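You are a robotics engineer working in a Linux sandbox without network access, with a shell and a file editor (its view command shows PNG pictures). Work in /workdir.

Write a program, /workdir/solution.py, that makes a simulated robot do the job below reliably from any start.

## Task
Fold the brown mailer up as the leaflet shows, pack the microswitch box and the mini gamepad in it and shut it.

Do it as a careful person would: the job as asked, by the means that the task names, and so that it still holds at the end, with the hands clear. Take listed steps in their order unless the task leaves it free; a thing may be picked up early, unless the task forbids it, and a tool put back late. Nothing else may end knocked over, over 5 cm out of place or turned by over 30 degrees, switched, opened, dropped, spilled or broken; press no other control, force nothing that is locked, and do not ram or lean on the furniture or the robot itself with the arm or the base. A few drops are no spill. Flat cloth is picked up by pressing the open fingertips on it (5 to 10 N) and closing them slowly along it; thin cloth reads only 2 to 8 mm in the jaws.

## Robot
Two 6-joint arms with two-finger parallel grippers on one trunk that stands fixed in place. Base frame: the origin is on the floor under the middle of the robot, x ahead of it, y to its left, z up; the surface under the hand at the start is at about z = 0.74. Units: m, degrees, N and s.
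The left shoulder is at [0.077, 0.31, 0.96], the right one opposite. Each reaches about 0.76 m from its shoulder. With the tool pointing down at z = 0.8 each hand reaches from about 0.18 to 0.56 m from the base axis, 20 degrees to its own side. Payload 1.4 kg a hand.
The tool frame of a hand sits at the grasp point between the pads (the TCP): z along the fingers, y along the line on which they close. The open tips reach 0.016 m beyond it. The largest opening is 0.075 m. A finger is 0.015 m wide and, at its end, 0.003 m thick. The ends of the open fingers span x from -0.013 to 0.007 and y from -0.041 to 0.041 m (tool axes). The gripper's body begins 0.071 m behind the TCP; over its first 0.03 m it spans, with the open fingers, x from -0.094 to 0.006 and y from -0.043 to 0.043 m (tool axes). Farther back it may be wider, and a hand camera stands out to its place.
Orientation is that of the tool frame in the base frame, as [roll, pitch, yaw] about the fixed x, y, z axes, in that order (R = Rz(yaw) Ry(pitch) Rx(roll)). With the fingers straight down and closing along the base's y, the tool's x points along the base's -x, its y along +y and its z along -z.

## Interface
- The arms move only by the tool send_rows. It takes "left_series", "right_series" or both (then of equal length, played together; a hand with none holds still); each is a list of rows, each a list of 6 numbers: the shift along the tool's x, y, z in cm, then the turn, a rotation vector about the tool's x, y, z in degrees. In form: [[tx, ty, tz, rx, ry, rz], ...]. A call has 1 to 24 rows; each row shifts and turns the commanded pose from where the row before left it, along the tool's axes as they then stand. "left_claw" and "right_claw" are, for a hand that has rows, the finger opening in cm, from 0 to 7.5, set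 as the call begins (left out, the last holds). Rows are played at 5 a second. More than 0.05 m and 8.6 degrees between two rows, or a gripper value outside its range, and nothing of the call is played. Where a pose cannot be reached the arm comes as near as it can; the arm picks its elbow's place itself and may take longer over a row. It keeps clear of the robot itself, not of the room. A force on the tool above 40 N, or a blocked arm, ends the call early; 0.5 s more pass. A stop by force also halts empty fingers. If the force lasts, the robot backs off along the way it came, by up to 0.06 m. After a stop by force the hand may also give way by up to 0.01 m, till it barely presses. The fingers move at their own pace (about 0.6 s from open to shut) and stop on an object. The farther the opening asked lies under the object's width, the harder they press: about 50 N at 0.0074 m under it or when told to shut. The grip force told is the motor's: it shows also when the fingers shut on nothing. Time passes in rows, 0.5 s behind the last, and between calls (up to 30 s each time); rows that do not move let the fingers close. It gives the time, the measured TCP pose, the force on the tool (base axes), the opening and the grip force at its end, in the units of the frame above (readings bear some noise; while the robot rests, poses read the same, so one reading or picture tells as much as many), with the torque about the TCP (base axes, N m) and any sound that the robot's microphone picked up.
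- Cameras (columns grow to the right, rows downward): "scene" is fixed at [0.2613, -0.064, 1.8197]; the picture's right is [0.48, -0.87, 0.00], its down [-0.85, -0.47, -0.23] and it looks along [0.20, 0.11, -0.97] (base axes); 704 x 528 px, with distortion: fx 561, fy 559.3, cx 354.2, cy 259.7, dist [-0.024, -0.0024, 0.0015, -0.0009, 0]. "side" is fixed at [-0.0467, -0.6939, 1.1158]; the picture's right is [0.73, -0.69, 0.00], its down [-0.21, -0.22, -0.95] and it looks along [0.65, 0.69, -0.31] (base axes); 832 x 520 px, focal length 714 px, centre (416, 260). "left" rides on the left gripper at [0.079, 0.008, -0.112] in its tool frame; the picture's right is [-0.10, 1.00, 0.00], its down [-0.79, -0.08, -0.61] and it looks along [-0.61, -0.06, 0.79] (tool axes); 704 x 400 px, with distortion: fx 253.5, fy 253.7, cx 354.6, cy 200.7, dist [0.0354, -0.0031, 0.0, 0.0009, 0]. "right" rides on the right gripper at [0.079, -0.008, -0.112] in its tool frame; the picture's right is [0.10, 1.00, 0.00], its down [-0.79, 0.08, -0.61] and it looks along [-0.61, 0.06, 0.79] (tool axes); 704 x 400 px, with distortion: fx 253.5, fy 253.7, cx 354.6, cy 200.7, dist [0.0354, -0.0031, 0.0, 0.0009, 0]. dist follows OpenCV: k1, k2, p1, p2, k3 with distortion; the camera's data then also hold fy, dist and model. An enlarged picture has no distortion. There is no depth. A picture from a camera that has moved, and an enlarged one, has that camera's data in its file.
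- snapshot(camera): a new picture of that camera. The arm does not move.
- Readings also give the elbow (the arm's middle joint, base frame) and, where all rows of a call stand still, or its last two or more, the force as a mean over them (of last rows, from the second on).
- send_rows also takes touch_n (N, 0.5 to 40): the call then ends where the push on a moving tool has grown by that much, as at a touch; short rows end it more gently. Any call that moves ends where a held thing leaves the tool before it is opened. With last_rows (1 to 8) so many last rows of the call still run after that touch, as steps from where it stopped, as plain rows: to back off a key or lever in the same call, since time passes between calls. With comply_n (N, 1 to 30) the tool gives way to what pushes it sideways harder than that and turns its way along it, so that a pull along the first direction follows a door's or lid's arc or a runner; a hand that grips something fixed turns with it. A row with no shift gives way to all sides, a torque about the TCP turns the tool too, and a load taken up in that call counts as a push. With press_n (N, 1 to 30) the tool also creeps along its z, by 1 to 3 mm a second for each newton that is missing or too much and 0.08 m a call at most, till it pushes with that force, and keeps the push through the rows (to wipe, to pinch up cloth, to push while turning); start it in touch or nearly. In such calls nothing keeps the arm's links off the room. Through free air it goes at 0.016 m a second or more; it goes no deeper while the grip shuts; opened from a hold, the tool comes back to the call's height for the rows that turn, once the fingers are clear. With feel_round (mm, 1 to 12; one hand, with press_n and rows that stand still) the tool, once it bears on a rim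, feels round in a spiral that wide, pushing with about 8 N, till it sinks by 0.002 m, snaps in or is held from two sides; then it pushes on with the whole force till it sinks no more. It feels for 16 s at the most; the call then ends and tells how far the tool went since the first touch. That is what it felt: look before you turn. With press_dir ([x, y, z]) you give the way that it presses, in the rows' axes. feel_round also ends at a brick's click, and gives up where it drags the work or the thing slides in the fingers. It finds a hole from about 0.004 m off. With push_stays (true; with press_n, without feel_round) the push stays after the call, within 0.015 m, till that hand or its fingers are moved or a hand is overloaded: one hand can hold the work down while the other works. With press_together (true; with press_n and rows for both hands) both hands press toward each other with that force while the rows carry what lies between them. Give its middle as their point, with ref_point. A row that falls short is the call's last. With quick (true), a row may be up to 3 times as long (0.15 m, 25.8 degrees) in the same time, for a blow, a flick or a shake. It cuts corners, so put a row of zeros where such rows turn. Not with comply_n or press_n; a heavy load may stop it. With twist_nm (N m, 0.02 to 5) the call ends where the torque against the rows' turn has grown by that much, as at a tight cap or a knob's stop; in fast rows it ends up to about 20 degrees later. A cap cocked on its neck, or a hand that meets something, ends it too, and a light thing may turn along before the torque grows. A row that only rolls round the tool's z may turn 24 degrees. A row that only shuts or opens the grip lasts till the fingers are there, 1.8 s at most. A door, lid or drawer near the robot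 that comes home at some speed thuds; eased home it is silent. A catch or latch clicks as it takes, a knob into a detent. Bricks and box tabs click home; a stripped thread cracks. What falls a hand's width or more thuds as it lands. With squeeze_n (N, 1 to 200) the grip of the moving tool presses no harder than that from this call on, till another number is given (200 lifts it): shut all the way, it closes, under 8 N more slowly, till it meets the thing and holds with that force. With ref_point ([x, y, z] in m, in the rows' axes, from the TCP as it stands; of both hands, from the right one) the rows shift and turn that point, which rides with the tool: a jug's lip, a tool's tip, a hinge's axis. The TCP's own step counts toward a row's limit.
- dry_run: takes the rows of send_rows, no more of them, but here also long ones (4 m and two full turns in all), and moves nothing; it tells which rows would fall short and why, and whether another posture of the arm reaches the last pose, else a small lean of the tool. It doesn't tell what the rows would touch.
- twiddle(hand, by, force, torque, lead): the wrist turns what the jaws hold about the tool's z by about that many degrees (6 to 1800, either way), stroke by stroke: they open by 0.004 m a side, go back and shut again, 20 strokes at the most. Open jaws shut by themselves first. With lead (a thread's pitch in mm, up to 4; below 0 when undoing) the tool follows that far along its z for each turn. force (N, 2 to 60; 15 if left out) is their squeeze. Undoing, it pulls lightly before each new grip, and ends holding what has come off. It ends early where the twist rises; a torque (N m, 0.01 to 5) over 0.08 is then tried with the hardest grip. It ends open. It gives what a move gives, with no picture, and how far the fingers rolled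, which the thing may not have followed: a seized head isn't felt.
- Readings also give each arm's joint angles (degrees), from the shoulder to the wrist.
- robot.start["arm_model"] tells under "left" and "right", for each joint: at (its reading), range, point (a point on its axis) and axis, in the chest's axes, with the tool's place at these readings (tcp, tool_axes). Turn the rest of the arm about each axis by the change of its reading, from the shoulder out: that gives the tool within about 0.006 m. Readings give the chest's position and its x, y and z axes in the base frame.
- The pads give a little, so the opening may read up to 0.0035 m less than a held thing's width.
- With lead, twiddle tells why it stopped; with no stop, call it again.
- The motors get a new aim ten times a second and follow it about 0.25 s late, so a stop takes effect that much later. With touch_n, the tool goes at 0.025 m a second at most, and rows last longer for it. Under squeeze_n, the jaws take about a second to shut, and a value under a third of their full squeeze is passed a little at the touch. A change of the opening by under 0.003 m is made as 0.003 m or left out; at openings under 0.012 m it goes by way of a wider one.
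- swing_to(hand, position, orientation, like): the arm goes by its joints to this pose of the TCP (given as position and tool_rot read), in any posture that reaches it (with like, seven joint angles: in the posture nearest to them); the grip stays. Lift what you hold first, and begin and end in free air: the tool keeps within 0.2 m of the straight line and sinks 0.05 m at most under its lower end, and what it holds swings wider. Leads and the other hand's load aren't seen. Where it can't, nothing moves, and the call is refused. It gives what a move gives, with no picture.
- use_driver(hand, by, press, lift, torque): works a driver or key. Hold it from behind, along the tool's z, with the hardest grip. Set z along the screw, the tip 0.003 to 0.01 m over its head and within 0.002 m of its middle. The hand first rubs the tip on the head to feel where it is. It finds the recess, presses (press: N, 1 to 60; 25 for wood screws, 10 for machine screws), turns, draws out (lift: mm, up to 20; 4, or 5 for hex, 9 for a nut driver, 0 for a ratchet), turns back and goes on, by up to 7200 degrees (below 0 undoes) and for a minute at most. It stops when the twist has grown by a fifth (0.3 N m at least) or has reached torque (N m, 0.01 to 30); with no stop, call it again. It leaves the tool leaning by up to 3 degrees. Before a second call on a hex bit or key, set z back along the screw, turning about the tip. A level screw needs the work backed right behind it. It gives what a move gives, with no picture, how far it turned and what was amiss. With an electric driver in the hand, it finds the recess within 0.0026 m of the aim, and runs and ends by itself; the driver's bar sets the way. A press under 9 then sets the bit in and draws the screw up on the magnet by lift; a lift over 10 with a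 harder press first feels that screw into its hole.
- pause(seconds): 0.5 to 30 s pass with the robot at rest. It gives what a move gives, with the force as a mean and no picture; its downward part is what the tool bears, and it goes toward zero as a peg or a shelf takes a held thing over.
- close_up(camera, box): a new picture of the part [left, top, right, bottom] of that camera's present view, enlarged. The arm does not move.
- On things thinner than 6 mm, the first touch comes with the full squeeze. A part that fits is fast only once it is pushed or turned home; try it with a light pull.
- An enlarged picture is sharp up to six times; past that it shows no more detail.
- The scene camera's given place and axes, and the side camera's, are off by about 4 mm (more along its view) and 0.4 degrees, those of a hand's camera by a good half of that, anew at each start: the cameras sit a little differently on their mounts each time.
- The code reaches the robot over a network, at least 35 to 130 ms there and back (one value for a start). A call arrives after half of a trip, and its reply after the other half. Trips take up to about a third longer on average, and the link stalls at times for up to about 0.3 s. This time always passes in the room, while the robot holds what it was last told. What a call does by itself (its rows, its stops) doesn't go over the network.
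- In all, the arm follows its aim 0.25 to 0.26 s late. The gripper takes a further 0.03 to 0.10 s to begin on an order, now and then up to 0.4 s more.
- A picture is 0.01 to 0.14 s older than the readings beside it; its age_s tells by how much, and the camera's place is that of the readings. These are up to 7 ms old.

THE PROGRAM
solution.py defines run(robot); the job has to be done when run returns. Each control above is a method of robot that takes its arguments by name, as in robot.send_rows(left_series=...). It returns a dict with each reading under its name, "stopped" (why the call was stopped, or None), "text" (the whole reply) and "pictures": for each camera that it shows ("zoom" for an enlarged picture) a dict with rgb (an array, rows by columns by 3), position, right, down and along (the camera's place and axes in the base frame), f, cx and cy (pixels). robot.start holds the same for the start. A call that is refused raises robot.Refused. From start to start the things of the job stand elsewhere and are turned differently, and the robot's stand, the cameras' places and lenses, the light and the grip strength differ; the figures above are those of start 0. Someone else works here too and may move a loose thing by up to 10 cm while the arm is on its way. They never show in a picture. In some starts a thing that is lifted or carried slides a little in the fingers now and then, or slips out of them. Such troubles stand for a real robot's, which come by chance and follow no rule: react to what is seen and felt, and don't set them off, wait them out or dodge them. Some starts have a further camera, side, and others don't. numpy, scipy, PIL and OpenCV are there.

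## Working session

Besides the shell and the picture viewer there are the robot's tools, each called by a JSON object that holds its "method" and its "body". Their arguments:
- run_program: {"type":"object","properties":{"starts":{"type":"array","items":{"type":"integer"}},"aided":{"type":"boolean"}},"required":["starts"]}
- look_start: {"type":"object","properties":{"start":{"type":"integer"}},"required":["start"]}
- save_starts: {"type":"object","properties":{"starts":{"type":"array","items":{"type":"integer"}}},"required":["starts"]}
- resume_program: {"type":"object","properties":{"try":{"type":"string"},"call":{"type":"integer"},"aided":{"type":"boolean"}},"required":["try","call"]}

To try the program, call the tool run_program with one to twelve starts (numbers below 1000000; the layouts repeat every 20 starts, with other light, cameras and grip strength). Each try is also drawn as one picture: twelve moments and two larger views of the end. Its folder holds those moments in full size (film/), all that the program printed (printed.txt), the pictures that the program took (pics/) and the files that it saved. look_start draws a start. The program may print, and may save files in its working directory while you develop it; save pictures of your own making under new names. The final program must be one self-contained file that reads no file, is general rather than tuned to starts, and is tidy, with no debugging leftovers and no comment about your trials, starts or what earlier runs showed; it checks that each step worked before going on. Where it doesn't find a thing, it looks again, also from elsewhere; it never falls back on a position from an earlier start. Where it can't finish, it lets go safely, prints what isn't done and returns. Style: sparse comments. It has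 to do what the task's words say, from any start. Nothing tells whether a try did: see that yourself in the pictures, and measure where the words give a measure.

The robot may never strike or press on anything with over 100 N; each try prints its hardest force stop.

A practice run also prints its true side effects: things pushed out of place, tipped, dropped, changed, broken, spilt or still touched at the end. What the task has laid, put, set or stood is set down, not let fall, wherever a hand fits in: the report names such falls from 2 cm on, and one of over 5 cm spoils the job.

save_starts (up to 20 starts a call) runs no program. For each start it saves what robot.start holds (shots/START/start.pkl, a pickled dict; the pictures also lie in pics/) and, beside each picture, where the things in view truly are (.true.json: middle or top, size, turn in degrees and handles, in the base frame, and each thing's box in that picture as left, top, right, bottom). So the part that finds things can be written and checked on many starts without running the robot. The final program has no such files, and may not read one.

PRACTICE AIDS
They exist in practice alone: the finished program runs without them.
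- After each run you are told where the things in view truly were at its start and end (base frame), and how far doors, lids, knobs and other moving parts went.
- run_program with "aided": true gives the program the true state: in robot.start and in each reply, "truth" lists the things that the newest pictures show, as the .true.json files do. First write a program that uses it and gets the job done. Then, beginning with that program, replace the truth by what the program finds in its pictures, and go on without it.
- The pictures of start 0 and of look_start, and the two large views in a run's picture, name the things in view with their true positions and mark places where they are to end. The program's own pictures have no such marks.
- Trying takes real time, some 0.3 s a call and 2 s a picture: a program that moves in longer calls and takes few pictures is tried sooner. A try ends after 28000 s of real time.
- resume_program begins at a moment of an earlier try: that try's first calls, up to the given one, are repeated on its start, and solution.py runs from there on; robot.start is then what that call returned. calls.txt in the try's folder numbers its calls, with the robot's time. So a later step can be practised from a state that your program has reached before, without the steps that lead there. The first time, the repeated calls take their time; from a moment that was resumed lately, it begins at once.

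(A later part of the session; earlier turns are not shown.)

{"method": "run_program", "body": {"starts": [73,84,86,91,92,95,97,80,82,96], "aided": true}}

```text
start 73: the program ran to its end; ended at 783 s after 514 calls; force stops 0; side effects: none; picture: runs/094_start73/film.png
truly, at the start (base frame, m): brown mailer middle [0.323, -0.058, 0.741], turned -99.0 degrees; microswitch box middle [0.333, -0.394, 0.748], turned 117.0 degrees; brown mailer inside top [0.327, -0.058, 0.743], turned -99.0 degrees; mini gamepad middle [0.415, 0.263, 0.748], turned -42.0 degrees; brown mailer left wall top middle [0.347, 0.091, 0.741], turned to -0.0 degrees (shut 90.0, open 0.0); brown mailer left outer wall middle [0.342, 0.059, 0.741], turned to -0.0 degrees (shut 90.0, open 0.0); brown mailer left inner wall middle [0.352, 0.123, 0.741], turned to -0.0 degrees (shut 90.0, open 0.0); brown mailer left front ear middle [0.262, 0.061, 0.741], turned to -0.0 degrees (shut 90.0, open 0.0); brown mailer right inner wall middle [0.294, -0.238, 0.741], turned to -0.0 degrees (shut 90.0, open 0.0); brown mailer right wall top middle [0.299, -0.206, 0.741], turned to -0.0 degrees (shut 90.0, open 0.0); brown mailer left back ear middle [0.419, 0.036, 0.741], turned to 0.0 degrees (shut 90.0, open 0.0); brown mailer right outer wall middle [0.304, -0.174, 0.741], turned to -0.0 degrees (shut 90.0, open 0.0); brown mailer right back ear middle [0.384, -0.176, 0.741], turned to 0.0 degrees (shut 90.0, open 0.0); brown mailer front wall middle [0.243, -0.045, 0.741], turned to 0.0 degrees (shut 90.0, open 0.0); brown mailer right front ear middle [0.227, -0.151, 0.741], turned to -0.0 degrees (shut 90.0, open 0.0); brown mailer back wall middle [0.403, -0.071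, 0.741], turned to -0.0 degrees (shut 90.0, open 0.0)
truly, at the end (base frame, m): brown mailer middle [0.396, -0.005, 0.741], turned -82.0 degrees; microswitch box middle [0.397, -0.009, 0.751], turned -81.0 degrees; brown mailer inside top [0.4, -0.005, 0.743], turned -82.0 degrees; mini gamepad middle [0.394, -0.002, 0.768], turned -81.0 degrees; yellow t-shirt middle [0.549, 0.417, 0.772], its own corners (two of the hem, then the upper outer ends) [[0.545, 0.496, 0.741], [0.553, 0.424, 0.741], [0.451, 0.368, 0.741], [0.626, 0.472, 0.741]], the middle of its top edge [0.527, 0.333, 0.745], 20% lying open; brown mailer right wall top middle [0.408, -0.09, 0.801], turned to 77.7 degrees (shut 90.0, open 0.0); brown mailer left wall top middle [0.385, 0.079, 0.801], turned to 77.3 degrees (shut 90.0, open 0.0); brown mailer right front ear middle [0.379, -0.093, 0.77], turned to 89.5 degrees (shut 90.0, open 0.0); brown mailer right outer wall middle [0.409, -0.093, 0.771], turned to 89.7 degrees (shut 90.0, open 0.0); brown mailer left outer wall middle [0.384, 0.082, 0.771], turned to 89.7 degrees (shut 90.0, open 0.0); brown mailer left front ear middle [0.356, 0.075, 0.77], turned to 89.5 degrees (shut 90.0, open 0.0); brown mailer right inner wall middle [0.408, -0.086, 0.773], turned to 101.5 degrees (shut 90.0, open 0.0); brown mailer left inner wall middle [0.385, 0.075, 0.773], turned to 101.8 degrees (shut 90.0, open 0.0); brown mailer right lid wing middle [0.408, -0.077, 0.777], turned to 101.1 degrees (shut 90.0, open 0.0); brown mailer left back ear middle [0.413, 0.083, 0.769], turned to 89.5 degrees (shut 90.0, open 0.0); brown mailer left lid wing middle [0.388, 0.067, 0.777], turned to 102.3 degrees (shut 90.0, open 0.0)
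truly, parts that move: brown mailer left wall top turns from 90 (shut) to 0 (open) degrees: -0 at the start, -0 to 99.5 on the way, 77.3 at the end; brown mailer left outer wall turns from 90 (shut) to 0 (open) degrees: -0 at the start, -0.7 to 90.5 on the way, 89.7 at the end; brown mailer left inner wall turns from 90 (shut) to 0 (open) degrees: -0 at the start, -0 to 111 on the way, 101.8 at the end; brown mailer left front ear turns from 90 (shut) to 0 (open) degrees: -0 at the start, -0 to 170.9 on the way, 89.5 at the end; brown mailer right inner wall turns from 90 (shut) to 0 (open) degrees: -0 at the start, -0 to 109.7 on the way, 101.5 at the end; brown mailer right wall top turns from 90 (shut) to 0 (open) degrees: -0 at the start, -0 to 98.9 on the way, 77.7 at the end; brown mailer left back ear turns from 90 (shut) to 0 (open) degrees: 0 at the start, -0.1 to 172 on the way, 89.5 at the end; brown mailer right outer wall turns from 90 (shut) to 0 (open) degrees: -0 at the start, -0.6 to 90.5 on the way, 89.7 at the end

start 84: the program ran to its end; ended at 755 s after 496 calls; force stops 0; side effects: none; picture: runs/094_start84/film.png
truly, at the start (base frame, m): brown mailer middle [0.33, -0.089, 0.741], turned -63.0 degrees; microswitch box middle [0.398, -0.352, 0.748], turned 110.0 degrees; brown mailer inside top [0.333, -0.087, 0.743], turned -63.0 degrees; mini gamepad middle [0.413, 0.273, 0.748], turned 14.0 degrees; brown mailer left wall top middle [0.26, 0.045, 0.741], turned to -0.0 degrees (shut 90.0, open 0.0); brown mailer left inner wall middle [0.245, 0.073, 0.741], turned to -0.0 degrees (shut 90.0, open 0.0); brown mailer left outer wall middle [0.275, 0.015, 0.741], turned to -0.0 degrees (shut 90.0, open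 0.0); brown mailer left back ear middle [0.351, 0.043, 0.741], turned to 0.0 degrees (shut 90.0, open 0.0); brown mailer left front ear middle [0.209, -0.031, 0.741], turned to -0.0 degrees (shut 90.0, open 0.0); brown mailer left lid wing middle [0.427, 0.072, 0.741], turned to 0.0 degrees (shut 90.0, open 0.0); brown mailer right front ear middle [0.308, -0.221, 0.741], turned to -0.0 degrees (shut 90.0, open 0.0); brown mailer back wall middle [0.402, -0.052, 0.741], turned to -0.0 degrees (shut 90.0, open 0.0); brown mailer front wall middle [0.258, -0.126, 0.741], turned to 0.0 degrees (shut 90.0, open 0.0); brown mailer right outer wall middle [0.384, -0.194, 0.741], turned to -0.0 degrees (shut 90.0, open 0.0); brown mailer right wall top middle [0.399, -0.223, 0.741], turned to -0.0 degrees (shut 90.0, open 0.0); brown mailer right inner wall middle [0.414, -0.252, 0.741], turned to -0.0 degrees (shut 90.0, open 0.0)
truly, at the end (base frame, m): brown mailer middle [0.4, 0.002, 0.741], turned -84.0 degrees; microswitch box middle [0.397, -0.006, 0.751], turned -83.0 degrees; brown mailer inside top [0.404, 0.002, 0.743], turned -84.0 degrees; mini gamepad middle [0.398, 0.001, 0.768], turned -83.0 degrees; brown mailer left wall top middle [0.391, 0.087, 0.801], turned to 80.9 degrees (shut 90.0, open 0.0); yellow t-shirt middle [0.549, 0.467, 0.772], its own corners (two of the hem, then the upper outer ends) [[0.545, 0.546, 0.741], [0.553, 0.474, 0.741], [0.451, 0.418, 0.741], [0.626, 0.522, 0.741]], the middle of its top edge [0.527, 0.383, 0.745], 20% lying open; brown mailer right wall top middle [0.408, -0.083, 0.801], turned to 79.9 degrees (shut 90.0, open 0.0); brown mailer left front ear middle [0.362, 0.084, 0.77], turned to 89.4 degrees (shut 90.0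, open 0.0); brown mailer left outer wall middle [0.391, 0.09, 0.771], turned to 89.6 degrees (shut 90.0, open 0.0); brown mailer right front ear middle [0.379, -0.086, 0.77], turned to 89.4 degrees (shut 90.0, open 0.0); brown mailer left inner wall middle [0.392, 0.083, 0.773], turned to 98.3 degrees (shut 90.0, open 0.0); brown mailer right outer wall middle [0.409, -0.086, 0.771], turned to 89.6 degrees (shut 90.0, open 0.0); brown mailer left lid wing middle [0.394, 0.074, 0.777], turned to 102.3 degrees (shut 90.0, open 0.0); brown mailer left back ear middle [0.42, 0.089, 0.769], turned to 89.5 degrees (shut 90.0, open 0.0); brown mailer right inner wall middle [0.408, -0.079, 0.773], turned to 99.3 degrees (shut 90.0, open 0.0); brown mailer right lid wing middle [0.408, -0.07, 0.777], turned to 101.2 degrees (shut 90.0, open 0.0)
truly, parts that move: brown mailer left wall top turns from 90 (shut) to 0 (open) degrees: -0 at the start, -0 to 98.3 on the way, 80.9 at the end; brown mailer left inner wall turns from 90 (shut) to 0 (open) degrees: -0 at the start, -0 to 111 on the way, 98.3 at the end; brown mailer left outer wall turns from 90 (shut) to 0 (open) degrees: -0 at the start, -0 to 90.5 on the way, 89.6 at the end; brown mailer left back ear turns from 90 (shut) to 0 (open) degrees: 0 at the start, 0 to 172 on the way, 89.5 at the end; brown mailer left front ear turns from 90 (shut) to 0 (open) degrees: -0 at the start, -0 to 170.4 on the way, 89.4 at the end; brown mailer left lid wing turns from 90 (shut) to 0 (open) degrees: 0 at the start, 0 to 172 on the way, 102.3 at the end; brown mailer right front ear turns from 90 (shut) to 0 (open) degrees: -0 at the start, -0 to 170.3 on the way, 89.4 at the end; brown mailer back wall turns from 90 (shut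) to 0 (open) degrees: -0 at the start, -0 to 138.6 on the way, 91.2 at the end

start 86: the program ran to its end; ended at 771 s after 497 calls; force stops 0; side effects: none; picture: runs/094_start86/film.png
truly, at the start (base frame, m): brown mailer middle [0.374, 0.066, 0.741], turned -66.0 degrees; microswitch box middle [0.353, -0.224, 0.748], turned -14.0 degrees; brown mailer inside top [0.377, 0.068, 0.743], turned -66.0 degrees; mini gamepad middle [0.468, 0.37, 0.748], turned -42.0 degrees; brown mailer left inner wall middle [0.298, 0.233, 0.741], turned to -0.0 degrees (shut 90.0, open 0.0); brown mailer left wall top middle [0.311, 0.204, 0.741], turned to -0.0 degrees (shut 90.0, open 0.0); brown mailer right front ear middle [0.346, -0.064, 0.741], turned to -0.0 degrees (shut 90.0, open 0.0); brown mailer left outer wall middle [0.325, 0.174, 0.741], turned to -0.0 degrees (shut 90.0, open 0.0); brown mailer front wall middle [0.3, 0.033, 0.741], turned to 0.0 degrees (shut 90.0, open 0.0); brown mailer left back ear middle [0.402, 0.197, 0.741], turned to 0.0 degrees (shut 90.0, open 0.0); brown mailer left front ear middle [0.257, 0.131, 0.741], turned to -0.0 degrees (shut 90.0, open 0.0); brown mailer right outer wall middle [0.423, -0.041, 0.741], turned to -0.0 degrees (shut 90.0, open 0.0); brown mailer right wall top middle [0.436, -0.071, 0.741], turned to -0.0 degrees (shut 90.0, open 0.0); brown mailer left lid wing middle [0.479, 0.223, 0.741], turned to 0.0 degrees (shut 90.0, open 0.0); brown mailer right inner wall middle [0.449, -0.1, 0.741], turned to -0.0 degrees (shut 90.0, open 0.0); brown mailer back wall middle [0.448, 0.1, 0.741], turned to -0.0 degrees (shut 90.0, open 0.0)
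truly, at the end (base frame, m): brown mailer middle [0.406, -0.001, 0.741], turned -84.0 degrees; microswitch box middle [0.41, -0.005, 0.751], turned 95.0 degrees; brown mailer inside top [0.41, -0.001, 0.743], turned -84.0 degrees; mini gamepad middle [0.406, 0.006, 0.768], turned -85.0 degrees; brown mailer left wall top middle [0.397, 0.084, 0.801], turned to 80.4 degrees (shut 90.0, open 0.0); brown mailer right wall top middle [0.415, -0.086, 0.801], turned to 83.5 degrees (shut 90.0, open 0.0); brown mailer right front ear middle [0.386, -0.089, 0.77], turned to 89.4 degrees (shut 90.0, open 0.0); brown mailer left front ear middle [0.368, 0.08, 0.77], turned to 89.4 degrees (shut 90.0, open 0.0); brown mailer left outer wall middle [0.396, 0.087, 0.771], turned to 89.6 degrees (shut 90.0, open 0.0); brown mailer left inner wall middle [0.397, 0.08, 0.773], turned to 98.8 degrees (shut 90.0, open 0.0); brown mailer right outer wall middle [0.415, -0.089, 0.771], turned to 89.6 degrees (shut 90.0, open 0.0); brown mailer left lid wing middle [0.399, 0.071, 0.777], turned to 102.3 degrees (shut 90.0, open 0.0); brown mailer left back ear middle [0.425, 0.087, 0.769], turned to 89.5 degrees (shut 90.0, open 0.0); brown mailer right inner wall middle [0.415, -0.082, 0.773], turned to 95.7 degrees (shut 90.0, open 0.0); brown mailer right lid wing middle [0.415, -0.074, 0.777], turned to 100.3 degrees (shut 90.0, open 0.0); brown mailer right back ear middle [0.443, -0.083, 0.769], turned to 89.5 degrees (shut 90.0, open 0.0)
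truly, parts that move: brown mailer left inner wall turns from 90 (shut) to 0 (open) degrees: -0 at the start, -0 to 111.6 on the way, 98.8 at the end; brown mailer left wall top turns from 90 (shut) to 0 (open) degrees: -0 at the start, -0 to 99.4 on the way, 80.4 at the end; brown mailer right front ear turns from 90 (shut) to 0 (open) degrees: -0 at the start, -0 to 166.1 on the way, 89.4 at the end; brown mailer left outer wall turns from 90 (shut) to 0 (open) degrees: -0 at the start, -0.4 to 90.5 on the way, 89.6 at the end; brown mailer front wall turns from 90 (shut) to 0 (open) degrees: 0 at the start, -1 to 91.9 on the way, 89.2 at the end; brown mailer left back ear turns from 90 (shut) to 0 (open) degrees: 0 at the start, 0 to 172 on the way, 89.5 at the end; brown mailer left front ear turns from 90 (shut) to 0 (open) degrees: -0 at the start, -0 to 166.8 on the way, 89.4 at the end; brown mailer right outer wall turns from 90 (shut) to 0 (open) degrees: -0 at the start, -0.3 to 90.5 on the way, 89.6 at the end

start 91: the program ran to its end; ended at 846 s after 573 calls; force stops 0; side effects: none; picture: runs/094_start91/film.png
truly, at the start (base frame, m): brown mailer middle [0.324, 0.063, 0.741], turned -123.0 degrees; microswitch box middle [0.38, -0.229, 0.748], turned -105.0 degrees; brown mailer inside top [0.327, 0.06, 0.743], turned -123.0 degrees; mini gamepad middle [0.423, 0.424, 0.748], turned 11.0 degrees; brown mailer right wall top middle [0.242, -0.064, 0.741], turned to -0.0 degrees (shut 90.0, open 0.0); brown mailer right outer wall middle [0.26, -0.037, 0.741], turned to -0.0 degrees (shut 90.0, open 0.0); brown mailer right inner wall middle [0.225, -0.091, 0.741], turned to -0.0 degrees (shut 90.0, open 0.0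); brown mailer right back ear middle [0.333, -0.071, 0.741], turned to 0.0 degrees (shut 90.0, open 0.0); brown mailer right front ear middle [0.199, 0.015, 0.741], turned to -0.0 degrees (shut 90.0, open 0.0); brown mailer left front ear middle [0.314, 0.196, 0.741], turned to -0.0 degrees (shut 90.0, open 0.0); brown mailer front wall middle [0.256, 0.106, 0.741], turned to 0.0 degrees (shut 90.0, open 0.0); brown mailer right lid wing middle [0.406, -0.107, 0.741], turned to 0.0 degrees (shut 90.0, open 0.0); brown mailer back wall middle [0.392, 0.019, 0.741], turned to -0.0 degrees (shut 90.0, open 0.0); brown mailer left outer wall middle [0.387, 0.162, 0.741], turned to -0.0 degrees (shut 90.0, open 0.0); brown mailer left wall top middle [0.405, 0.19, 0.741], turned to -0.0 degrees (shut 90.0, open 0.0); brown mailer left inner wall middle [0.422, 0.217, 0.741], turned to -0.0 degrees (shut 90.0, open 0.0)
truly, at the end (base frame, m): brown mailer middle [0.401, 0.002, 0.741], turned -85.0 degrees; microswitch box middle [0.402, -0.001, 0.751], turned -86.0 degrees; brown mailer inside top [0.405, 0.002, 0.743], turned -85.0 degrees; mini gamepad middle [0.401, 0.006, 0.768], turned -88.0 degrees; brown mailer left wall top middle [0.394, 0.086, 0.801], turned to 82.6 degrees (shut 90.0, open 0.0); brown mailer right wall top middle [0.408, -0.083, 0.801], turned to 81.2 degrees (shut 90.0, open 0.0); brown mailer left front ear middle [0.364, 0.084, 0.77], turned to 89.4 degrees (shut 90.0, open 0.0); brown mailer left outer wall middle [0.393, 0.09, 0.771], turned to 89.6 degrees (shut 90.0, open 0.0); brown mailer right front ear middle [0.379, -0.086, 0.77], turned to 89.4 degrees (shut 90.0, open 0.0); brown mailer left inner wall middle [0.394, 0.083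, 0.773], turned to 96.7 degrees (shut 90.0, open 0.0); brown mailer right outer wall middle [0.408, -0.087, 0.771], turned to 89.6 degrees (shut 90.0, open 0.0); brown mailer left lid wing middle [0.396, 0.074, 0.777], turned to 102.4 degrees (shut 90.0, open 0.0); brown mailer left back ear middle [0.422, 0.089, 0.769], turned to 89.5 degrees (shut 90.0, open 0.0); brown mailer right inner wall middle [0.408, -0.08, 0.773], turned to 98.0 degrees (shut 90.0, open 0.0); brown mailer right lid wing middle [0.408, -0.071, 0.777], turned to 101.0 degrees (shut 90.0, open 0.0); brown mailer right back ear middle [0.436, -0.081, 0.769], turned to 89.5 degrees (shut 90.0, open 0.0)
truly, parts that move: brown mailer right wall top turns from 90 (shut) to 0 (open) degrees: -0 at the start, -0 to 98.9 on the way, 81.2 at the end; brown mailer right outer wall turns from 90 (shut) to 0 (open) degrees: -0 at the start, -0 to 90.4 on the way, 89.6 at the end; brown mailer right inner wall turns from 90 (shut) to 0 (open) degrees: -0 at the start, -0 to 109.4 on the way, 98 at the end; brown mailer right back ear turns from 90 (shut) to 0 (open) degrees: 0 at the start, -4.7 to 172 on the way, 89.5 at the end; brown mailer right front ear turns from 90 (shut) to 0 (open) degrees: -0 at the start, -0 to 169.7 on the way, 89.4 at the end; brown mailer left front ear turns from 90 (shut) to 0 (open) degrees: -0 at the start, -0 to 171.9 on the way, 89.4 at the end; brown mailer front wall turns from 90 (shut) to 0 (open) degrees: 0 at the start, -3.2 to 91.4 on the way, 89.2 at the end; brown mailer right lid wing turns from 90 (shut) to 0 (open) degrees: 0 at the start, 0 to 169.8 on the way, 101 at the end

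start 92: the program ran to its end; ended at 897 s after 584 calls; force stops 0; side effects: none; picture: runs/094_start92/film.png
truly, at the start (base frame, m): brown mailer middle [0.491, 0.124, 0.741], turned -90.0 degrees; microswitch box middle [0.465, -0.208, 0.748], turned 17.0 degrees; brown mailer inside top [0.495, 0.124, 0.743], turned -90.0 degrees; mini gamepad middle [0.562, 0.469, 0.748], turned 123.0 degrees; brown mailer left inner wall middle [0.49, 0.307, 0.741], turned to -0.0 degrees (shut 90.0, open 0.0); brown mailer left wall top middle [0.49, 0.275, 0.741], turned to -0.0 degrees (shut 90.0, open 0.0); brown mailer left front ear middle [0.411, 0.231, 0.741], turned to -0.0 degrees (shut 90.0, open 0.0)
truly, at the end (base frame, m): brown mailer middle [0.394, -0.001, 0.741], turned -83.0 degrees; microswitch box middle [0.392, -0.004, 0.751], turned 98.0 degrees; brown mailer inside top [0.398, -0.001, 0.743], turned -83.0 degrees; mini gamepad middle [0.39, -0.004, 0.768], turned 98.0 degrees; brown mailer left wall top middle [0.383, 0.083, 0.801], turned to 81.1 degrees (shut 90.0, open 0.0); brown mailer right wall top middle [0.405, -0.086, 0.801], turned to 83.5 degrees (shut 90.0, open 0.0); brown mailer left outer wall middle [0.383, 0.087, 0.771], turned to 89.6 degrees (shut 90.0, open 0.0); brown mailer left front ear middle [0.354, 0.08, 0.77], turned to 89.4 degrees (shut 90.0, open 0.0); brown mailer right front ear middle [0.375, -0.089, 0.77], turned to 89.4 degrees (shut 90.0, open 0.0); brown mailer left inner wall middle [0.384, 0.08, 0.773], turned to 98.1 degrees (shut 90.0, open 0.0); brown mailer right outer wall middle [0.405, -0.089, 0.771], turned to 89.6 degrees (shut 90.0, open 0.0); brown mailer left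 back ear middle [0.411, 0.087, 0.769], turned to 89.5 degrees (shut 90.0, open 0.0); brown mailer left lid wing middle [0.386, 0.071, 0.777], turned to 102.4 degrees (shut 90.0, open 0.0); brown mailer right inner wall middle [0.404, -0.082, 0.773], turned to 95.8 degrees (shut 90.0, open 0.0); brown mailer right lid wing middle [0.404, -0.073, 0.777], turned to 102.2 degrees (shut 90.0, open 0.0); brown mailer right back ear middle [0.433, -0.082, 0.769], turned to 89.5 degrees (shut 90.0, open 0.0)
truly, parts that move: brown mailer left inner wall turns from 90 (shut) to 0 (open) degrees: -0 at the start, -0 to 111.2 on the way, 98.1 at the end; brown mailer left wall top turns from 90 (shut) to 0 (open) degrees: -0 at the start, -0 to 99.4 on the way, 81.1 at the end; brown mailer left front ear turns from 90 (shut) to 0 (open) degrees: -0 at the start, -0.1 to 168.9 on the way, 89.4 at the end; brown mailer left outer wall turns from 90 (shut) to 0 (open) degrees: -0 at the start, -0.5 to 90.5 on the way, 89.6 at the end; brown mailer front wall turns from 90 (shut) to 0 (open) degrees: 0 at the start, -1.9 to 91.7 on the way, 89.2 at the end; brown mailer left back ear turns from 90 (shut) to 0 (open) degrees: 0 at the start, -0.7 to 172 on the way, 89.5 at the end; brown mailer back wall turns from 90 (shut) to 0 (open) degrees: -0 at the start, -0 to 139.2 on the way, 91.2 at the end; brown mailer right front ear turns from 90 (shut) to 0 (open) degrees: -0 at the start, -0.3 to 169.9 on the way, 89.4 at the end

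start 95: the program ran to its end; ended at 751 s after 486 calls; force stops 0; side effects: none; picture: runs/094_start95/film.png
truly, at the start (base frame, m): brown mailer middle [0.322, -0.013, 0.741], turned -87.0 degrees; microswitch box middle [0.385, -0.27, 0.748], turned -152.0 degrees; brown mailer inside top [0.326, -0.013, 0.743], turned -87.0 degrees; mini gamepad middle [0.331, 0.37, 0.748], turned 127.0 degrees; brown mailer right outer wall middle [0.328, -0.131, 0.741], turned to -0.0 degrees (shut 90.0, open 0.0); brown mailer right wall top middle [0.33, -0.163, 0.741], turned to -0.0 degrees (shut 90.0, open 0.0); brown mailer right front ear middle [0.248, -0.124, 0.741], turned to -0.0 degrees (shut 90.0, open 0.0); brown mailer right inner wall middle [0.331, -0.195, 0.741], turned to -0.0 degrees (shut 90.0, open 0.0); brown mailer right back ear middle [0.407, -0.116, 0.741], turned to 0.0 degrees (shut 90.0, open 0.0); brown mailer front wall middle [0.242, -0.017, 0.741], turned to 0.0 degrees (shut 90.0, open 0.0); brown mailer back wall middle [0.403, -0.009, 0.741], turned to -0.0 degrees (shut 90.0, open 0.0); brown mailer left inner wall middle [0.313, 0.17, 0.741], turned to -0.0 degrees (shut 90.0, open 0.0); brown mailer left wall top middle [0.315, 0.138, 0.741], turned to -0.0 degrees (shut 90.0, open 0.0); brown mailer left outer wall middle [0.316, 0.105, 0.741], turned to -0.0 degrees (shut 90.0, open 0.0); brown mailer right lid wing middle [0.488, -0.103, 0.741], turned to 0.0 degrees (shut 90.0, open 0.0); brown mailer left front ear middle [0.237, 0.091, 0.741], turned to -0.0 degrees (shut 90.0, open 0.0)
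truly, at the end (base frame, m): brown mailer middle [0.399, -0.003, 0.741], turned -82.0 degrees; microswitch box middle [0.396, -0.008, 0.751], turned -82.0 degrees; brown mailer inside top [0.403, -0.002, 0.743], turned -82.0 degrees; mini gamepad middle [0.397, -0.003, 0.768], turned 98.0 degrees; brown mailer left wall top middle [0.388, 0.082, 0.801], turned to 82.1 degrees (shut 90.0, open 0.0); brown mailer right wall top middle [0.41, -0.087, 0.801], turned to 80.3 degrees (shut 90.0, open 0.0); brown mailer right front ear middle [0.381, -0.091, 0.77], turned to 89.4 degrees (shut 90.0, open 0.0); brown mailer left outer wall middle [0.387, 0.085, 0.771], turned to 89.6 degrees (shut 90.0, open 0.0); brown mailer left front ear middle [0.358, 0.078, 0.77], turned to 89.4 degrees (shut 90.0, open 0.0); brown mailer right outer wall middle [0.411, -0.09, 0.771], turned to 89.6 degrees (shut 90.0, open 0.0); brown mailer left inner wall middle [0.388, 0.078, 0.773], turned to 97.1 degrees (shut 90.0, open 0.0); yellow t-shirt middle [0.549, 0.517, 0.772], its own corners (two of the hem, then the upper outer ends) [[0.545, 0.596, 0.741], [0.553, 0.524, 0.741], [0.451, 0.468, 0.741], [0.626, 0.572, 0.741]], the middle of its top edge [0.527, 0.433, 0.745], 20% lying open; brown mailer right inner wall middle [0.41, -0.083, 0.773], turned to 98.9 degrees (shut 90.0, open 0.0); brown mailer left back ear middle [0.416, 0.085, 0.769], turned to 89.5 degrees (shut 90.0, open 0.0); brown mailer left lid wing middle [0.39, 0.07, 0.777], turned to 101.1 degrees (shut 90.0, open 0.0); brown mailer right lid wing middle [0.41, -0.074, 0.777], turned to 102.3 degrees (shut 90.0, open 0.0)
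truly, parts that move: brown mailer right outer wall turns from 90 (shut) to 0 (open) degrees: -0 at the start, -0.8 to 90.5 on the way, 89.6 at the end; brown mailer right wall top turns from 90 (shut) to 0 (open) degrees: -0 at the start, -0 to 99.1 on the way, 80.3 at the end; brown mailer right front ear turns from 90 (shut) to 0 (open) degrees: -0 at the start, -0 to 172 on the way, 89.4 at the end; brown mailer right inner wall turns from 90 (shut) to 0 (open) degrees: -0 at the start, -0 to 110.8 on the way, 98.9 at the end; brown mailer right back ear turns from 90 (shut) to 0 (open) degrees: 0 at the start, -4.6 to 172 on the way, 89.5 at the end; brown mailer front wall turns from 90 (shut) to 0 (open) degrees: 0 at the start, -4.3 to 91.8 on the way, 89.2 at the end; brown mailer back wall turns from 90 (shut) to 0 (open) degrees: -0 at the start, -0 to 139.5 on the way, 91.2 at the end; brown mailer left inner wall turns from 90 (shut) to 0 (open) degrees: -0 at the start, -0 to 108.2 on the way, 97.1 at the end

start 97: the program ran to its end; ended at 758 s after 497 calls; force stops 0; side effects: none; picture: runs/094_start97/film.png
truly, at the start (base frame, m): brown mailer middle [0.36, -0.013, 0.741], turned -68.0 degrees; microswitch box middle [0.41, -0.338, 0.748], turned -53.0 degrees; brown mailer inside top [0.364, -0.011, 0.743], turned -68.0 degrees; mini gamepad middle [0.424, 0.278, 0.748], turned -55.0 degrees; brown mailer left outer wall middle [0.317, 0.097, 0.741], turned to -0.0 degrees (shut 90.0, open 0.0); brown mailer left wall top middle [0.305, 0.128, 0.741], turned to -0.0 degrees (shut 90.0, open 0.0); brown mailer left back ear middle [0.395, 0.117, 0.741], turned to 0.0 degrees (shut 90.0, open 0.0); brown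 mailer left inner wall middle [0.293, 0.157, 0.741], turned to -0.0 degrees (shut 90.0, open 0.0); brown mailer left front ear middle [0.247, 0.058, 0.741], turned to -0.0 degrees (shut 90.0, open 0.0); brown mailer right front ear middle [0.326, -0.142, 0.741], turned to -0.0 degrees (shut 90.0, open 0.0); brown mailer back wall middle [0.436, 0.017, 0.741], turned to -0.0 degrees (shut 90.0, open 0.0); brown mailer front wall middle [0.285, -0.042, 0.741], turned to 0.0 degrees (shut 90.0, open 0.0); brown mailer left lid wing middle [0.474, 0.138, 0.741], turned to 0.0 degrees (shut 90.0, open 0.0); brown mailer right outer wall middle [0.404, -0.122, 0.741], turned to -0.0 degrees (shut 90.0, open 0.0); brown mailer right wall top middle [0.416, -0.153, 0.741], turned to -0.0 degrees (shut 90.0, open 0.0); brown mailer right inner wall middle [0.427, -0.183, 0.741], turned to -0.0 degrees (shut 90.0, open 0.0)
truly, at the end (base frame, m): brown mailer middle [0.39, -0.004, 0.741], turned -82.0 degrees; microswitch box middle [0.387, -0.005, 0.751], turned 95.0 degrees; brown mailer inside top [0.394, -0.004, 0.743], turned -82.0 degrees; mini gamepad middle [0.39, -0.001, 0.768], turned -82.0 degrees; brown mailer right wall top middle [0.401, -0.089, 0.801], turned to 81.6 degrees (shut 90.0, open 0.0); brown mailer left wall top middle [0.378, 0.08, 0.801], turned to 77.5 degrees (shut 90.0, open 0.0); brown mailer right front ear middle [0.372, -0.092, 0.77], turned to 89.4 degrees (shut 90.0, open 0.0); brown mailer right outer wall middle [0.401, -0.092, 0.771], turned to 89.6 degrees (shut 90.0, open 0.0); brown mailer left outer wall middle [0.378, 0.083, 0.771], turned to 89.7 degrees (shut 90.0, open 0.0); brown mailer left front ear middle [0.349, 0.076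, 0.77], turned to 89.5 degrees (shut 90.0, open 0.0); brown mailer right inner wall middle [0.4, -0.085, 0.773], turned to 97.6 degrees (shut 90.0, open 0.0); brown mailer left inner wall middle [0.379, 0.076, 0.773], turned to 101.6 degrees (shut 90.0, open 0.0); brown mailer right lid wing middle [0.4, -0.076, 0.777], turned to 101.0 degrees (shut 90.0, open 0.0); brown mailer left back ear middle [0.407, 0.084, 0.769], turned to 89.5 degrees (shut 90.0, open 0.0); brown mailer left lid wing middle [0.381, 0.068, 0.777], turned to 102.3 degrees (shut 90.0, open 0.0); brown mailer right back ear middle [0.429, -0.085, 0.769], turned to 89.5 degrees (shut 90.0, open 0.0)
truly, parts that move: brown mailer left outer wall turns from 90 (shut) to 0 (open) degrees: -0 at the start, -0.6 to 90.5 on the way, 89.7 at the end; brown mailer left wall top turns from 90 (shut) to 0 (open) degrees: -0 at the start, -0 to 99.4 on the way, 77.5 at the end; brown mailer left back ear turns from 90 (shut) to 0 (open) degrees: 0 at the start, 0 to 172 on the way, 89.5 at the end; brown mailer left inner wall turns from 90 (shut) to 0 (open) degrees: -0 at the start, -0 to 108 on the way, 101.6 at the end; brown mailer left front ear turns from 90 (shut) to 0 (open) degrees: -0 at the start, -0 to 167.3 on the way, 89.5 at the end; brown mailer right front ear turns from 90 (shut) to 0 (open) degrees: -0 at the start, -0 to 172 on the way, 89.4 at the end; brown mailer back wall turns from 90 (shut) to 0 (open) degrees: -0 at the start, -0 to 139.1 on the way, 91.2 at the end; brown mailer front wall turns from 90 (shut) to 0 (open) degrees: 0 at the start, -3.2 to 92.7 on the way, 89.2 at the end

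start 80: the program ran to its end; ended at 749 s after 494 calls; force stops 0; side effects: none; picture: runs/094_start80/film.png
truly, at the start (base frame, m): brown mailer middle [0.44, -0.079, 0.741], turned -62.0 degrees; microswitch box middle [0.491, -0.357, 0.748], turned 126.0 degrees; brown mailer inside top [0.443, -0.077, 0.743], turned -62.0 degrees; mini gamepad middle [0.504, 0.319, 0.748], turned 45.0 degrees; brown mailer right front ear middle [0.42, -0.211, 0.741], turned to -0.0 degrees (shut 90.0, open 0.0); brown mailer left inner wall middle [0.353, 0.082, 0.741], turned to -0.0 degrees (shut 90.0, open 0.0); brown mailer right inner wall middle [0.526, -0.24, 0.741], turned to -0.0 degrees (shut 90.0, open 0.0)
truly, at the end (base frame, m): brown mailer middle [0.404, 0.001, 0.741], turned -82.0 degrees; microswitch box middle [0.409, -0.003, 0.751], turned -83.0 degrees; brown mailer inside top [0.408, 0.001, 0.743], turned -82.0 degrees; mini gamepad middle [0.408, 0.003, 0.768], turned -83.0 degrees; brown mailer left wall top middle [0.393, 0.085, 0.801], turned to 83.2 degrees (shut 90.0, open 0.0); brown mailer right wall top middle [0.416, -0.084, 0.801], turned to 83.3 degrees (shut 90.0, open 0.0); brown mailer left outer wall middle [0.392, 0.088, 0.771], turned to 89.6 degrees (shut 90.0, open 0.0); brown mailer left front ear middle [0.364, 0.081, 0.77], turned to 89.4 degrees (shut 90.0, open 0.0); brown mailer right front ear middle [0.386, -0.088, 0.77], turned to 89.4 degrees (shut 90.0, open 0.0); brown mailer left inner wall middle [0.393, 0.081, 0.773], turned to 96.0 degrees (shut 90.0, open 0.0); brown mailer right outer wall middle [0.416, -0.087, 0.771], turned to 89.6 degrees (shut 90.0, open 0.0); brown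 mailer left back ear middle [0.421, 0.089, 0.769], turned to 89.5 degrees (shut 90.0, open 0.0); brown mailer left lid wing middle [0.396, 0.072, 0.777], turned to 102.3 degrees (shut 90.0, open 0.0); brown mailer right inner wall middle [0.415, -0.08, 0.773], turned to 96.0 degrees (shut 90.0, open 0.0); brown mailer right lid wing middle [0.415, -0.071, 0.777], turned to 101.4 degrees (shut 90.0, open 0.0); brown mailer right back ear middle [0.444, -0.08, 0.769], turned to 89.5 degrees (shut 90.0, open 0.0)
truly, parts that move: brown mailer right front ear turns from 90 (shut) to 0 (open) degrees: -0 at the start, -0 to 169.1 on the way, 89.4 at the end; brown mailer left inner wall turns from 90 (shut) to 0 (open) degrees: -0 at the start, -0 to 107.3 on the way, 96 at the end; brown mailer right inner wall turns from 90 (shut) to 0 (open) degrees: -0 at the start, -0 to 108.8 on the way, 96 at the end; brown mailer front wall turns from 90 (shut) to 0 (open) degrees: 0 at the start, -2.5 to 91.4 on the way, 89.2 at the end; brown mailer right wall top turns from 90 (shut) to 0 (open) degrees: -0 at the start, -0 to 96.2 on the way, 83.3 at the end; brown mailer right outer wall turns from 90 (shut) to 0 (open) degrees: -0 at the start, -0.6 to 90.5 on the way, 89.6 at the end; brown mailer left wall top turns from 90 (shut) to 0 (open) degrees: -0 at the start, -0 to 99.1 on the way, 83.2 at the end; brown mailer left front ear turns from 90 (shut) to 0 (open) degrees: -0 at the start, -0.2 to 168.8 on the way, 89.4 at the end

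start 82: the program ran to its end; ended at 762 s after 497 calls; force stops 0; side effects: none; picture: runs/094_start82/film.png
truly, at the start (base frame, m): brown mailer middle [0.248, -0.069, 0.741], turned -105.0 degrees; microswitch box middle [0.338, -0.325, 0.748], turned -64.0 degrees; brown mailer inside top [0.252, -0.07, 0.743], turned -105.0 degrees; mini gamepad middle [0.39, 0.297, 0.748], turned 163.0 degrees; brown mailer left inner wall middle [0.296, 0.107, 0.741], turned to -0.0 degrees (shut 90.0, open 0.0); brown mailer left wall top middle [0.287, 0.076, 0.741], turned to -0.0 degrees (shut 90.0, open 0.0); brown mailer right lid wing middle [0.377, -0.206, 0.741], turned to 0.0 degrees (shut 90.0, open 0.0); brown mailer left outer wall middle [0.279, 0.045, 0.741], turned to -0.0 degrees (shut 90.0, open 0.0); brown mailer left back ear middle [0.353, 0.014, 0.741], turned to 0.0 degrees (shut 90.0, open 0.0); brown mailer right back ear middle [0.296, -0.194, 0.741], turned to 0.0 degrees (shut 90.0, open 0.0); brown mailer left front ear middle [0.199, 0.055, 0.741], turned to -0.0 degrees (shut 90.0, open 0.0); brown mailer lid middle [0.403, -0.111, 0.741], turned to -0.0 degrees (shut 90.0, open 0.0); brown mailer tuck flap middle [0.476, -0.131, 0.741], turned to -0.0 degrees (shut 90.0, open 0.0); brown mailer left lid wing middle [0.429, -0.016, 0.741], turned to 0.0 degrees (shut 90.0, open 0.0); brown mailer back wall middle [0.326, -0.091, 0.741], turned to -0.0 degrees (shut 90.0, open 0.0); brown mailer right outer wall middle [0.217, -0.183, 0.741], turned to -0.0 degrees (shut 90.0, open 0.0)
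truly, at the end (base frame, m): brown mailer middle [0.397, 0.001, 0.741], turned -84.0 degrees; microswitch box middle [0.395, -0.002, 0.751], turned 98.0 degrees; brown mailer inside top [0.401, 0.001, 0.743], turned -84.0 degrees; mini gamepad middle [0.392, -0.001, 0.768], turned 99.0 degrees; brown mailer left wall top middle [0.387, 0.086, 0.801], turned to 80.9 degrees (shut 90.0, open 0.0); yellow t-shirt middle [0.549, 0.467, 0.772], its own corners (two of the hem, then the upper outer ends) [[0.545, 0.546, 0.741], [0.553, 0.474, 0.741], [0.451, 0.418, 0.741], [0.626, 0.522, 0.741]], the middle of its top edge [0.527, 0.383, 0.745], 20% lying open; brown mailer right wall top middle [0.406, -0.084, 0.801], turned to 81.7 degrees (shut 90.0, open 0.0); brown mailer left front ear middle [0.358, 0.082, 0.77], turned to 89.4 degrees (shut 90.0, open 0.0); brown mailer left outer wall middle [0.387, 0.089, 0.771], turned to 89.6 degrees (shut 90.0, open 0.0); brown mailer left inner wall middle [0.388, 0.082, 0.773], turned to 98.4 degrees (shut 90.0, open 0.0); brown mailer right outer wall middle [0.406, -0.087, 0.771], turned to 89.6 degrees (shut 90.0, open 0.0); brown mailer left lid wing middle [0.39, 0.074, 0.777], turned to 100.8 degrees (shut 90.0, open 0.0); brown mailer left back ear middle [0.415, 0.089, 0.769], turned to 89.5 degrees (shut 90.0, open 0.0); brown mailer right inner wall middle [0.406, -0.08, 0.773], turned to 97.6 degrees (shut 90.0, open 0.0); brown mailer right lid wing middle [0.406, -0.071, 0.777], turned to 102.3 degrees (shut 90.0, open 0.0); brown mailer right back ear middle [0.434, -0.08, 0.769], turned to 89.5 degrees (shut 90.0, open 0.0)
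truly, parts that move: brown mailer left inner wall turns from 90 (shut) to 0 (open) degrees: -0 at the start, -0 to 111.3 on the way, 98.4 at the end; brown mailer left wall top turns from 90 (shut) to 0 (open) degrees: -0 at the start, -0 to 99.1 on the way, 80.9 at the end; brown mailer right lid wing turns from 90 (shut) to 0 (open) degrees: 0 at the start, 0 to 172 on the way, 102.3 at the end; brown mailer left outer wall turns from 90 (shut) to 0 (open) degrees: -0 at the start, -0.7 to 90.5 on the way, 89.6 at the end; brown mailer left back ear turns from 90 (shut) to 0 (open) degrees: 0 at the start, -0.1 to 172 on the way, 89.5 at the end; brown mailer right back ear turns from 90 (shut) to 0 (open) degrees: 0 at the start, -4.7 to 172 on the way, 89.5 at the end; brown mailer left front ear turns from 90 (shut) to 0 (open) degrees: -0 at the start, -0 to 172 on the way, 89.4 at the end; brown mailer lid turns from 90 (shut) to 0 (open) degrees: -0 at the start, -7.5 to 91.5 on the way, 91.5 at the end

start 96: the program ran to its end; ended at 801 s after 515 calls; force stops 0; side effects: none; picture: runs/094_start96/film.png
truly, at the start (base frame, m): brown mailer middle [0.263, -0.027, 0.741], turned -123.0 degrees; microswitch box middle [0.331, -0.367, 0.748], turned 35.0 degrees; brown mailer inside top [0.266, -0.03, 0.743], turned -123.0 degrees; mini gamepad middle [0.397, 0.33, 0.748], turned 112.0 degrees; yellow t-shirt middle [0.549, 0.467, 0.772], its own corners (two of the hem, then the upper outer ends) [[0.545, 0.546, 0.741], [0.553, 0.474, 0.741], [0.451, 0.418, 0.741], [0.626, 0.522, 0.741]], the middle of its top edge [0.527, 0.383, 0.745], 20% lying open; brown mailer right lid wing middle [0.345, -0.197, 0.741],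 turned to 0.0 degrees (shut 90.0, open 0.0); brown mailer right inner wall middle [0.164, -0.181, 0.741], turned to -0.0 degrees (shut 90.0, open 0.0); brown mailer right back ear middle [0.272, -0.161, 0.741], turned to 0.0 degrees (shut 90.0, open 0.0); brown mailer right wall top middle [0.181, -0.154, 0.741], turned to -0.0 degrees (shut 90.0, open 0.0); brown mailer left inner wall middle [0.362, 0.126, 0.741], turned to -0.0 degrees (shut 90.0, open 0.0); brown mailer right outer wall middle [0.199, -0.127, 0.741], turned to -0.0 degrees (shut 90.0, open 0.0)
truly, at the end (base frame, m): brown mailer middle [0.402, -0.005, 0.741], turned -85.0 degrees; microswitch box middle [0.401, -0.007, 0.751], turned 95.0 degrees; brown mailer inside top [0.406, -0.004, 0.743], turned -85.0 degrees; mini gamepad middle [0.401, -0.006, 0.768], turned 97.0 degrees; yellow t-shirt middle [0.549, 0.467, 0.772], its own corners (two of the hem, then the upper outer ends) [[0.545, 0.546, 0.741], [0.553, 0.474, 0.741], [0.451, 0.418, 0.741], [0.626, 0.522, 0.741]], the middle of its top edge [0.527, 0.383, 0.745], 20% lying open; brown mailer right wall top middle [0.41, -0.09, 0.801], turned to 81.9 degrees (shut 90.0, open 0.0); brown mailer left wall top middle [0.394, 0.08, 0.801], turned to 82.0 degrees (shut 90.0, open 0.0); brown mailer right front ear middle [0.38, -0.092, 0.77], turned to 89.4 degrees (shut 90.0, open 0.0); brown mailer left front ear middle [0.365, 0.077, 0.77], turned to 89.4 degrees (shut 90.0, open 0.0); brown mailer left outer wall middle [0.394, 0.083, 0.771], turned to 89.6 degrees (shut 90.0, open 0.0); brown mailer right outer wall middle [0.41, -0.093, 0.771], turned to 89.6 degrees (shut 90.0, open 0.0); brown mailer right inner wall middle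 [0.409, -0.086, 0.773], turned to 97.3 degrees (shut 90.0, open 0.0); brown mailer left inner wall middle [0.394, 0.076, 0.773], turned to 97.2 degrees (shut 90.0, open 0.0); brown mailer right lid wing middle [0.41, -0.077, 0.777], turned to 101.3 degrees (shut 90.0, open 0.0); brown mailer left lid wing middle [0.396, 0.067, 0.777], turned to 102.3 degrees (shut 90.0, open 0.0); brown mailer left back ear middle [0.422, 0.083, 0.769], turned to 89.5 degrees (shut 90.0, open 0.0)
truly, parts that move: brown mailer right lid wing turns from 90 (shut) to 0 (open) degrees: 0 at the start, 0 to 170.4 on the way, 101.3 at the end; brown mailer right inner wall turns from 90 (shut) to 0 (open) degrees: -0 at the start, -0 to 107.6 on the way, 97.3 at the end; brown mailer right back ear turns from 90 (shut) to 0 (open) degrees: 0 at the start, -4.9 to 172 on the way, 89.5 at the end; brown mailer right wall top turns from 90 (shut) to 0 (open) degrees: -0 at the start, -0 to 99.2 on the way, 81.9 at the end; brown mailer left inner wall turns from 90 (shut) to 0 (open) degrees: -0 at the start, -0 to 110.8 on the way, 97.2 at the end; brown mailer right outer wall turns from 90 (shut) to 0 (open) degrees: -0 at the start, -0.6 to 90.5 on the way, 89.6 at the end; brown mailer left front ear turns from 90 (shut) to 0 (open) degrees: -0 at the start, -0 to 170.8 on the way, 89.4 at the end; brown mailer left wall top turns from 90 (shut) to 0 (open) degrees: -0 at the start, -0 to 98.7 on the way, 82 at the end
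```

```bash
cd /workdir; for d in runs/094*; do echo "## $d"; grep -E '^(VIS|MISHAP|ERR|end)|\*[0-9]|>> [^h]|thud' $d/log.txt | cut -c1-200 | sed -E "s/^== //; s/\('counted', [0-9]+\), //"; done; grep -h '   pick' runs/094*/log.txt | awk '{print $2,$3}' | sort | awk '{a[$1]=a[$1]" "$2} END{for(k in a) print k,a[k]}'
```

```text
## runs/094_start73
116 tip_base*2 t138 
VIS! 505 leave_tuck (394 -5 -82) lid=94 tuck=98 q0.41 e(-1 0 0) lid/92 tuck/88
end back=91 front=89 LBE=90 LFE=90 LI=102 LO=90 LT=77 LW=102 lid=92 RBE=90 RFE=90 RI=102 RO=90 RT=78 RW=101 tuck=88 |396 -5 -82
## runs/094_start80
   >> stopped in row 7 (right hand): the held thing left the tool; the commanded pose is now the measured one
end back=91 front=89 LBE=90 LFE=89 LI=96 LO=90 LT=83 LW=102 lid=92 RBE=90 RFE=89 RI=96 RO=90 RT=83 RW=101 tuck=88 |404 1 -82
## runs/094_start82
end back=91 front=89 LBE=90 LFE=89 LI=98 LO=90 LT=81 LW=101 lid=92 RBE=90 RFE=89 RI=98 RO=90 RT=82 RW=102 tuck=88 |397 1 -84
## runs/094_start84
   >> stopped in row 7 (right hand): the held thing left the tool; the commanded pose is now the measured one
end back=91 front=89 LBE=90 LFE=89 LI=98 LO=90 LT=81 LW=102 lid=92 RBE=90 RFE=89 RI=99 RO=90 RT=80 RW=101 tuck=88 |400 2 -84
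## runs/094_start86
VIS! 235 seat (420 2 -88) back=87 RO=99 q0.24 e(0 -1 0) back/87 RO/90
   >> stopped in row 8 (right hand): the held thing left the tool; the commanded pose is now the measured one
end back=91 front=89 LBE=90 LFE=89 LI=99 LO=90 LT=80 LW=102 lid=92 RBE=90 RFE=89 RI=96 RO=90 RT=84 RW=100 tuck=88 |406 -1 -84
## runs/094_start91
103 drag*3 t101  |353 1 -91
   >> right hand out of reach, approached as far as the arm can: row 16 (row 16: the arm would meet the other arm; short by 0.005 m and 0.0 degrees)
MISHAP an arm was stopped on its way [('tip_base', 1092), ('lift_edge', 1076)]
156 tip_base*2 t169 
end back=91 front=89 LBE=90 LFE=89 LI=97 LO=90 LT=83 LW=102 lid=92 RBE=90 RFE=89 RI=98 RO=90 RT=81 RW=101 tuck=88 |401 2 -85
## runs/094_start92
   >> stopped in row 3 (left hand): the held thing left the tool; the commanded pose is now the measured one
MISHAP the mini gamepad is not in the hand [('pack', 1453), ('check_grip', 1378)]
451 pack*2 t664 
end back=91 front=89 LBE=90 LFE=89 LI=98 LO=90 LT=81 LW=102 lid=92 RBE=90 RFE=89 RI=96 RO=90 RT=84 RW=102 tuck=88 |394 -1 -83
## runs/094_start95
   >> stopped in row 8 (right hand): the held thing left the tool; the commanded pose is now the measured one
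end back=91 front=89 LBE=90 LFE=89 LI=97 LO=90 LT=82 LW=101 lid=92 RBE=90 RFE=89 RI=99 RO=90 RT=80 RW=102 tuck=88 |399 -3 -82
## runs/094_start96
107 tip_base*2 t129 
   >> stopped in row 8 (right hand): the held thing left the tool; the commanded pose is now the measured one
end back=91 front=89 LBE=90 LFE=89 LI=97 LO=90 LT=82 LW=102 lid=92 RBE=90 RFE=89 RI=97 RO=90 RT=82 RW=101 tuck=88 |402 -5 -85
## runs/094_start97
end back=91 front=89 LBE=90 LFE=90 LI=102 LO=90 LT=78 LW=102 lid=92 RBE=90 RFE=89 RI=98 RO=90 RT=82 RW=101 tuck=88 |390 -4 -82
45  0.46 0.49 0.49 0.53 0.57 0.59 0.60 0.61 0.61 0.62 0.62 0.63 0.63 0.65 0.68 0.73 0.73 0.73 0.74 0.74 0.75 0.76 0.77 0.78 0.78 0.79 0.81 0.81 0.82 0.82
110  0.59 0.60 0.62 0.66 0.66 0.67 0.68 0.69 0.70 0.71 0.73 0.73 0.73 0.73 0.74 0.74 0.75 0.75 0.76 0.76 0.76 0.76 0.77 0.78 0.78 0.78 0.79 0.80 0.81 0.81
```

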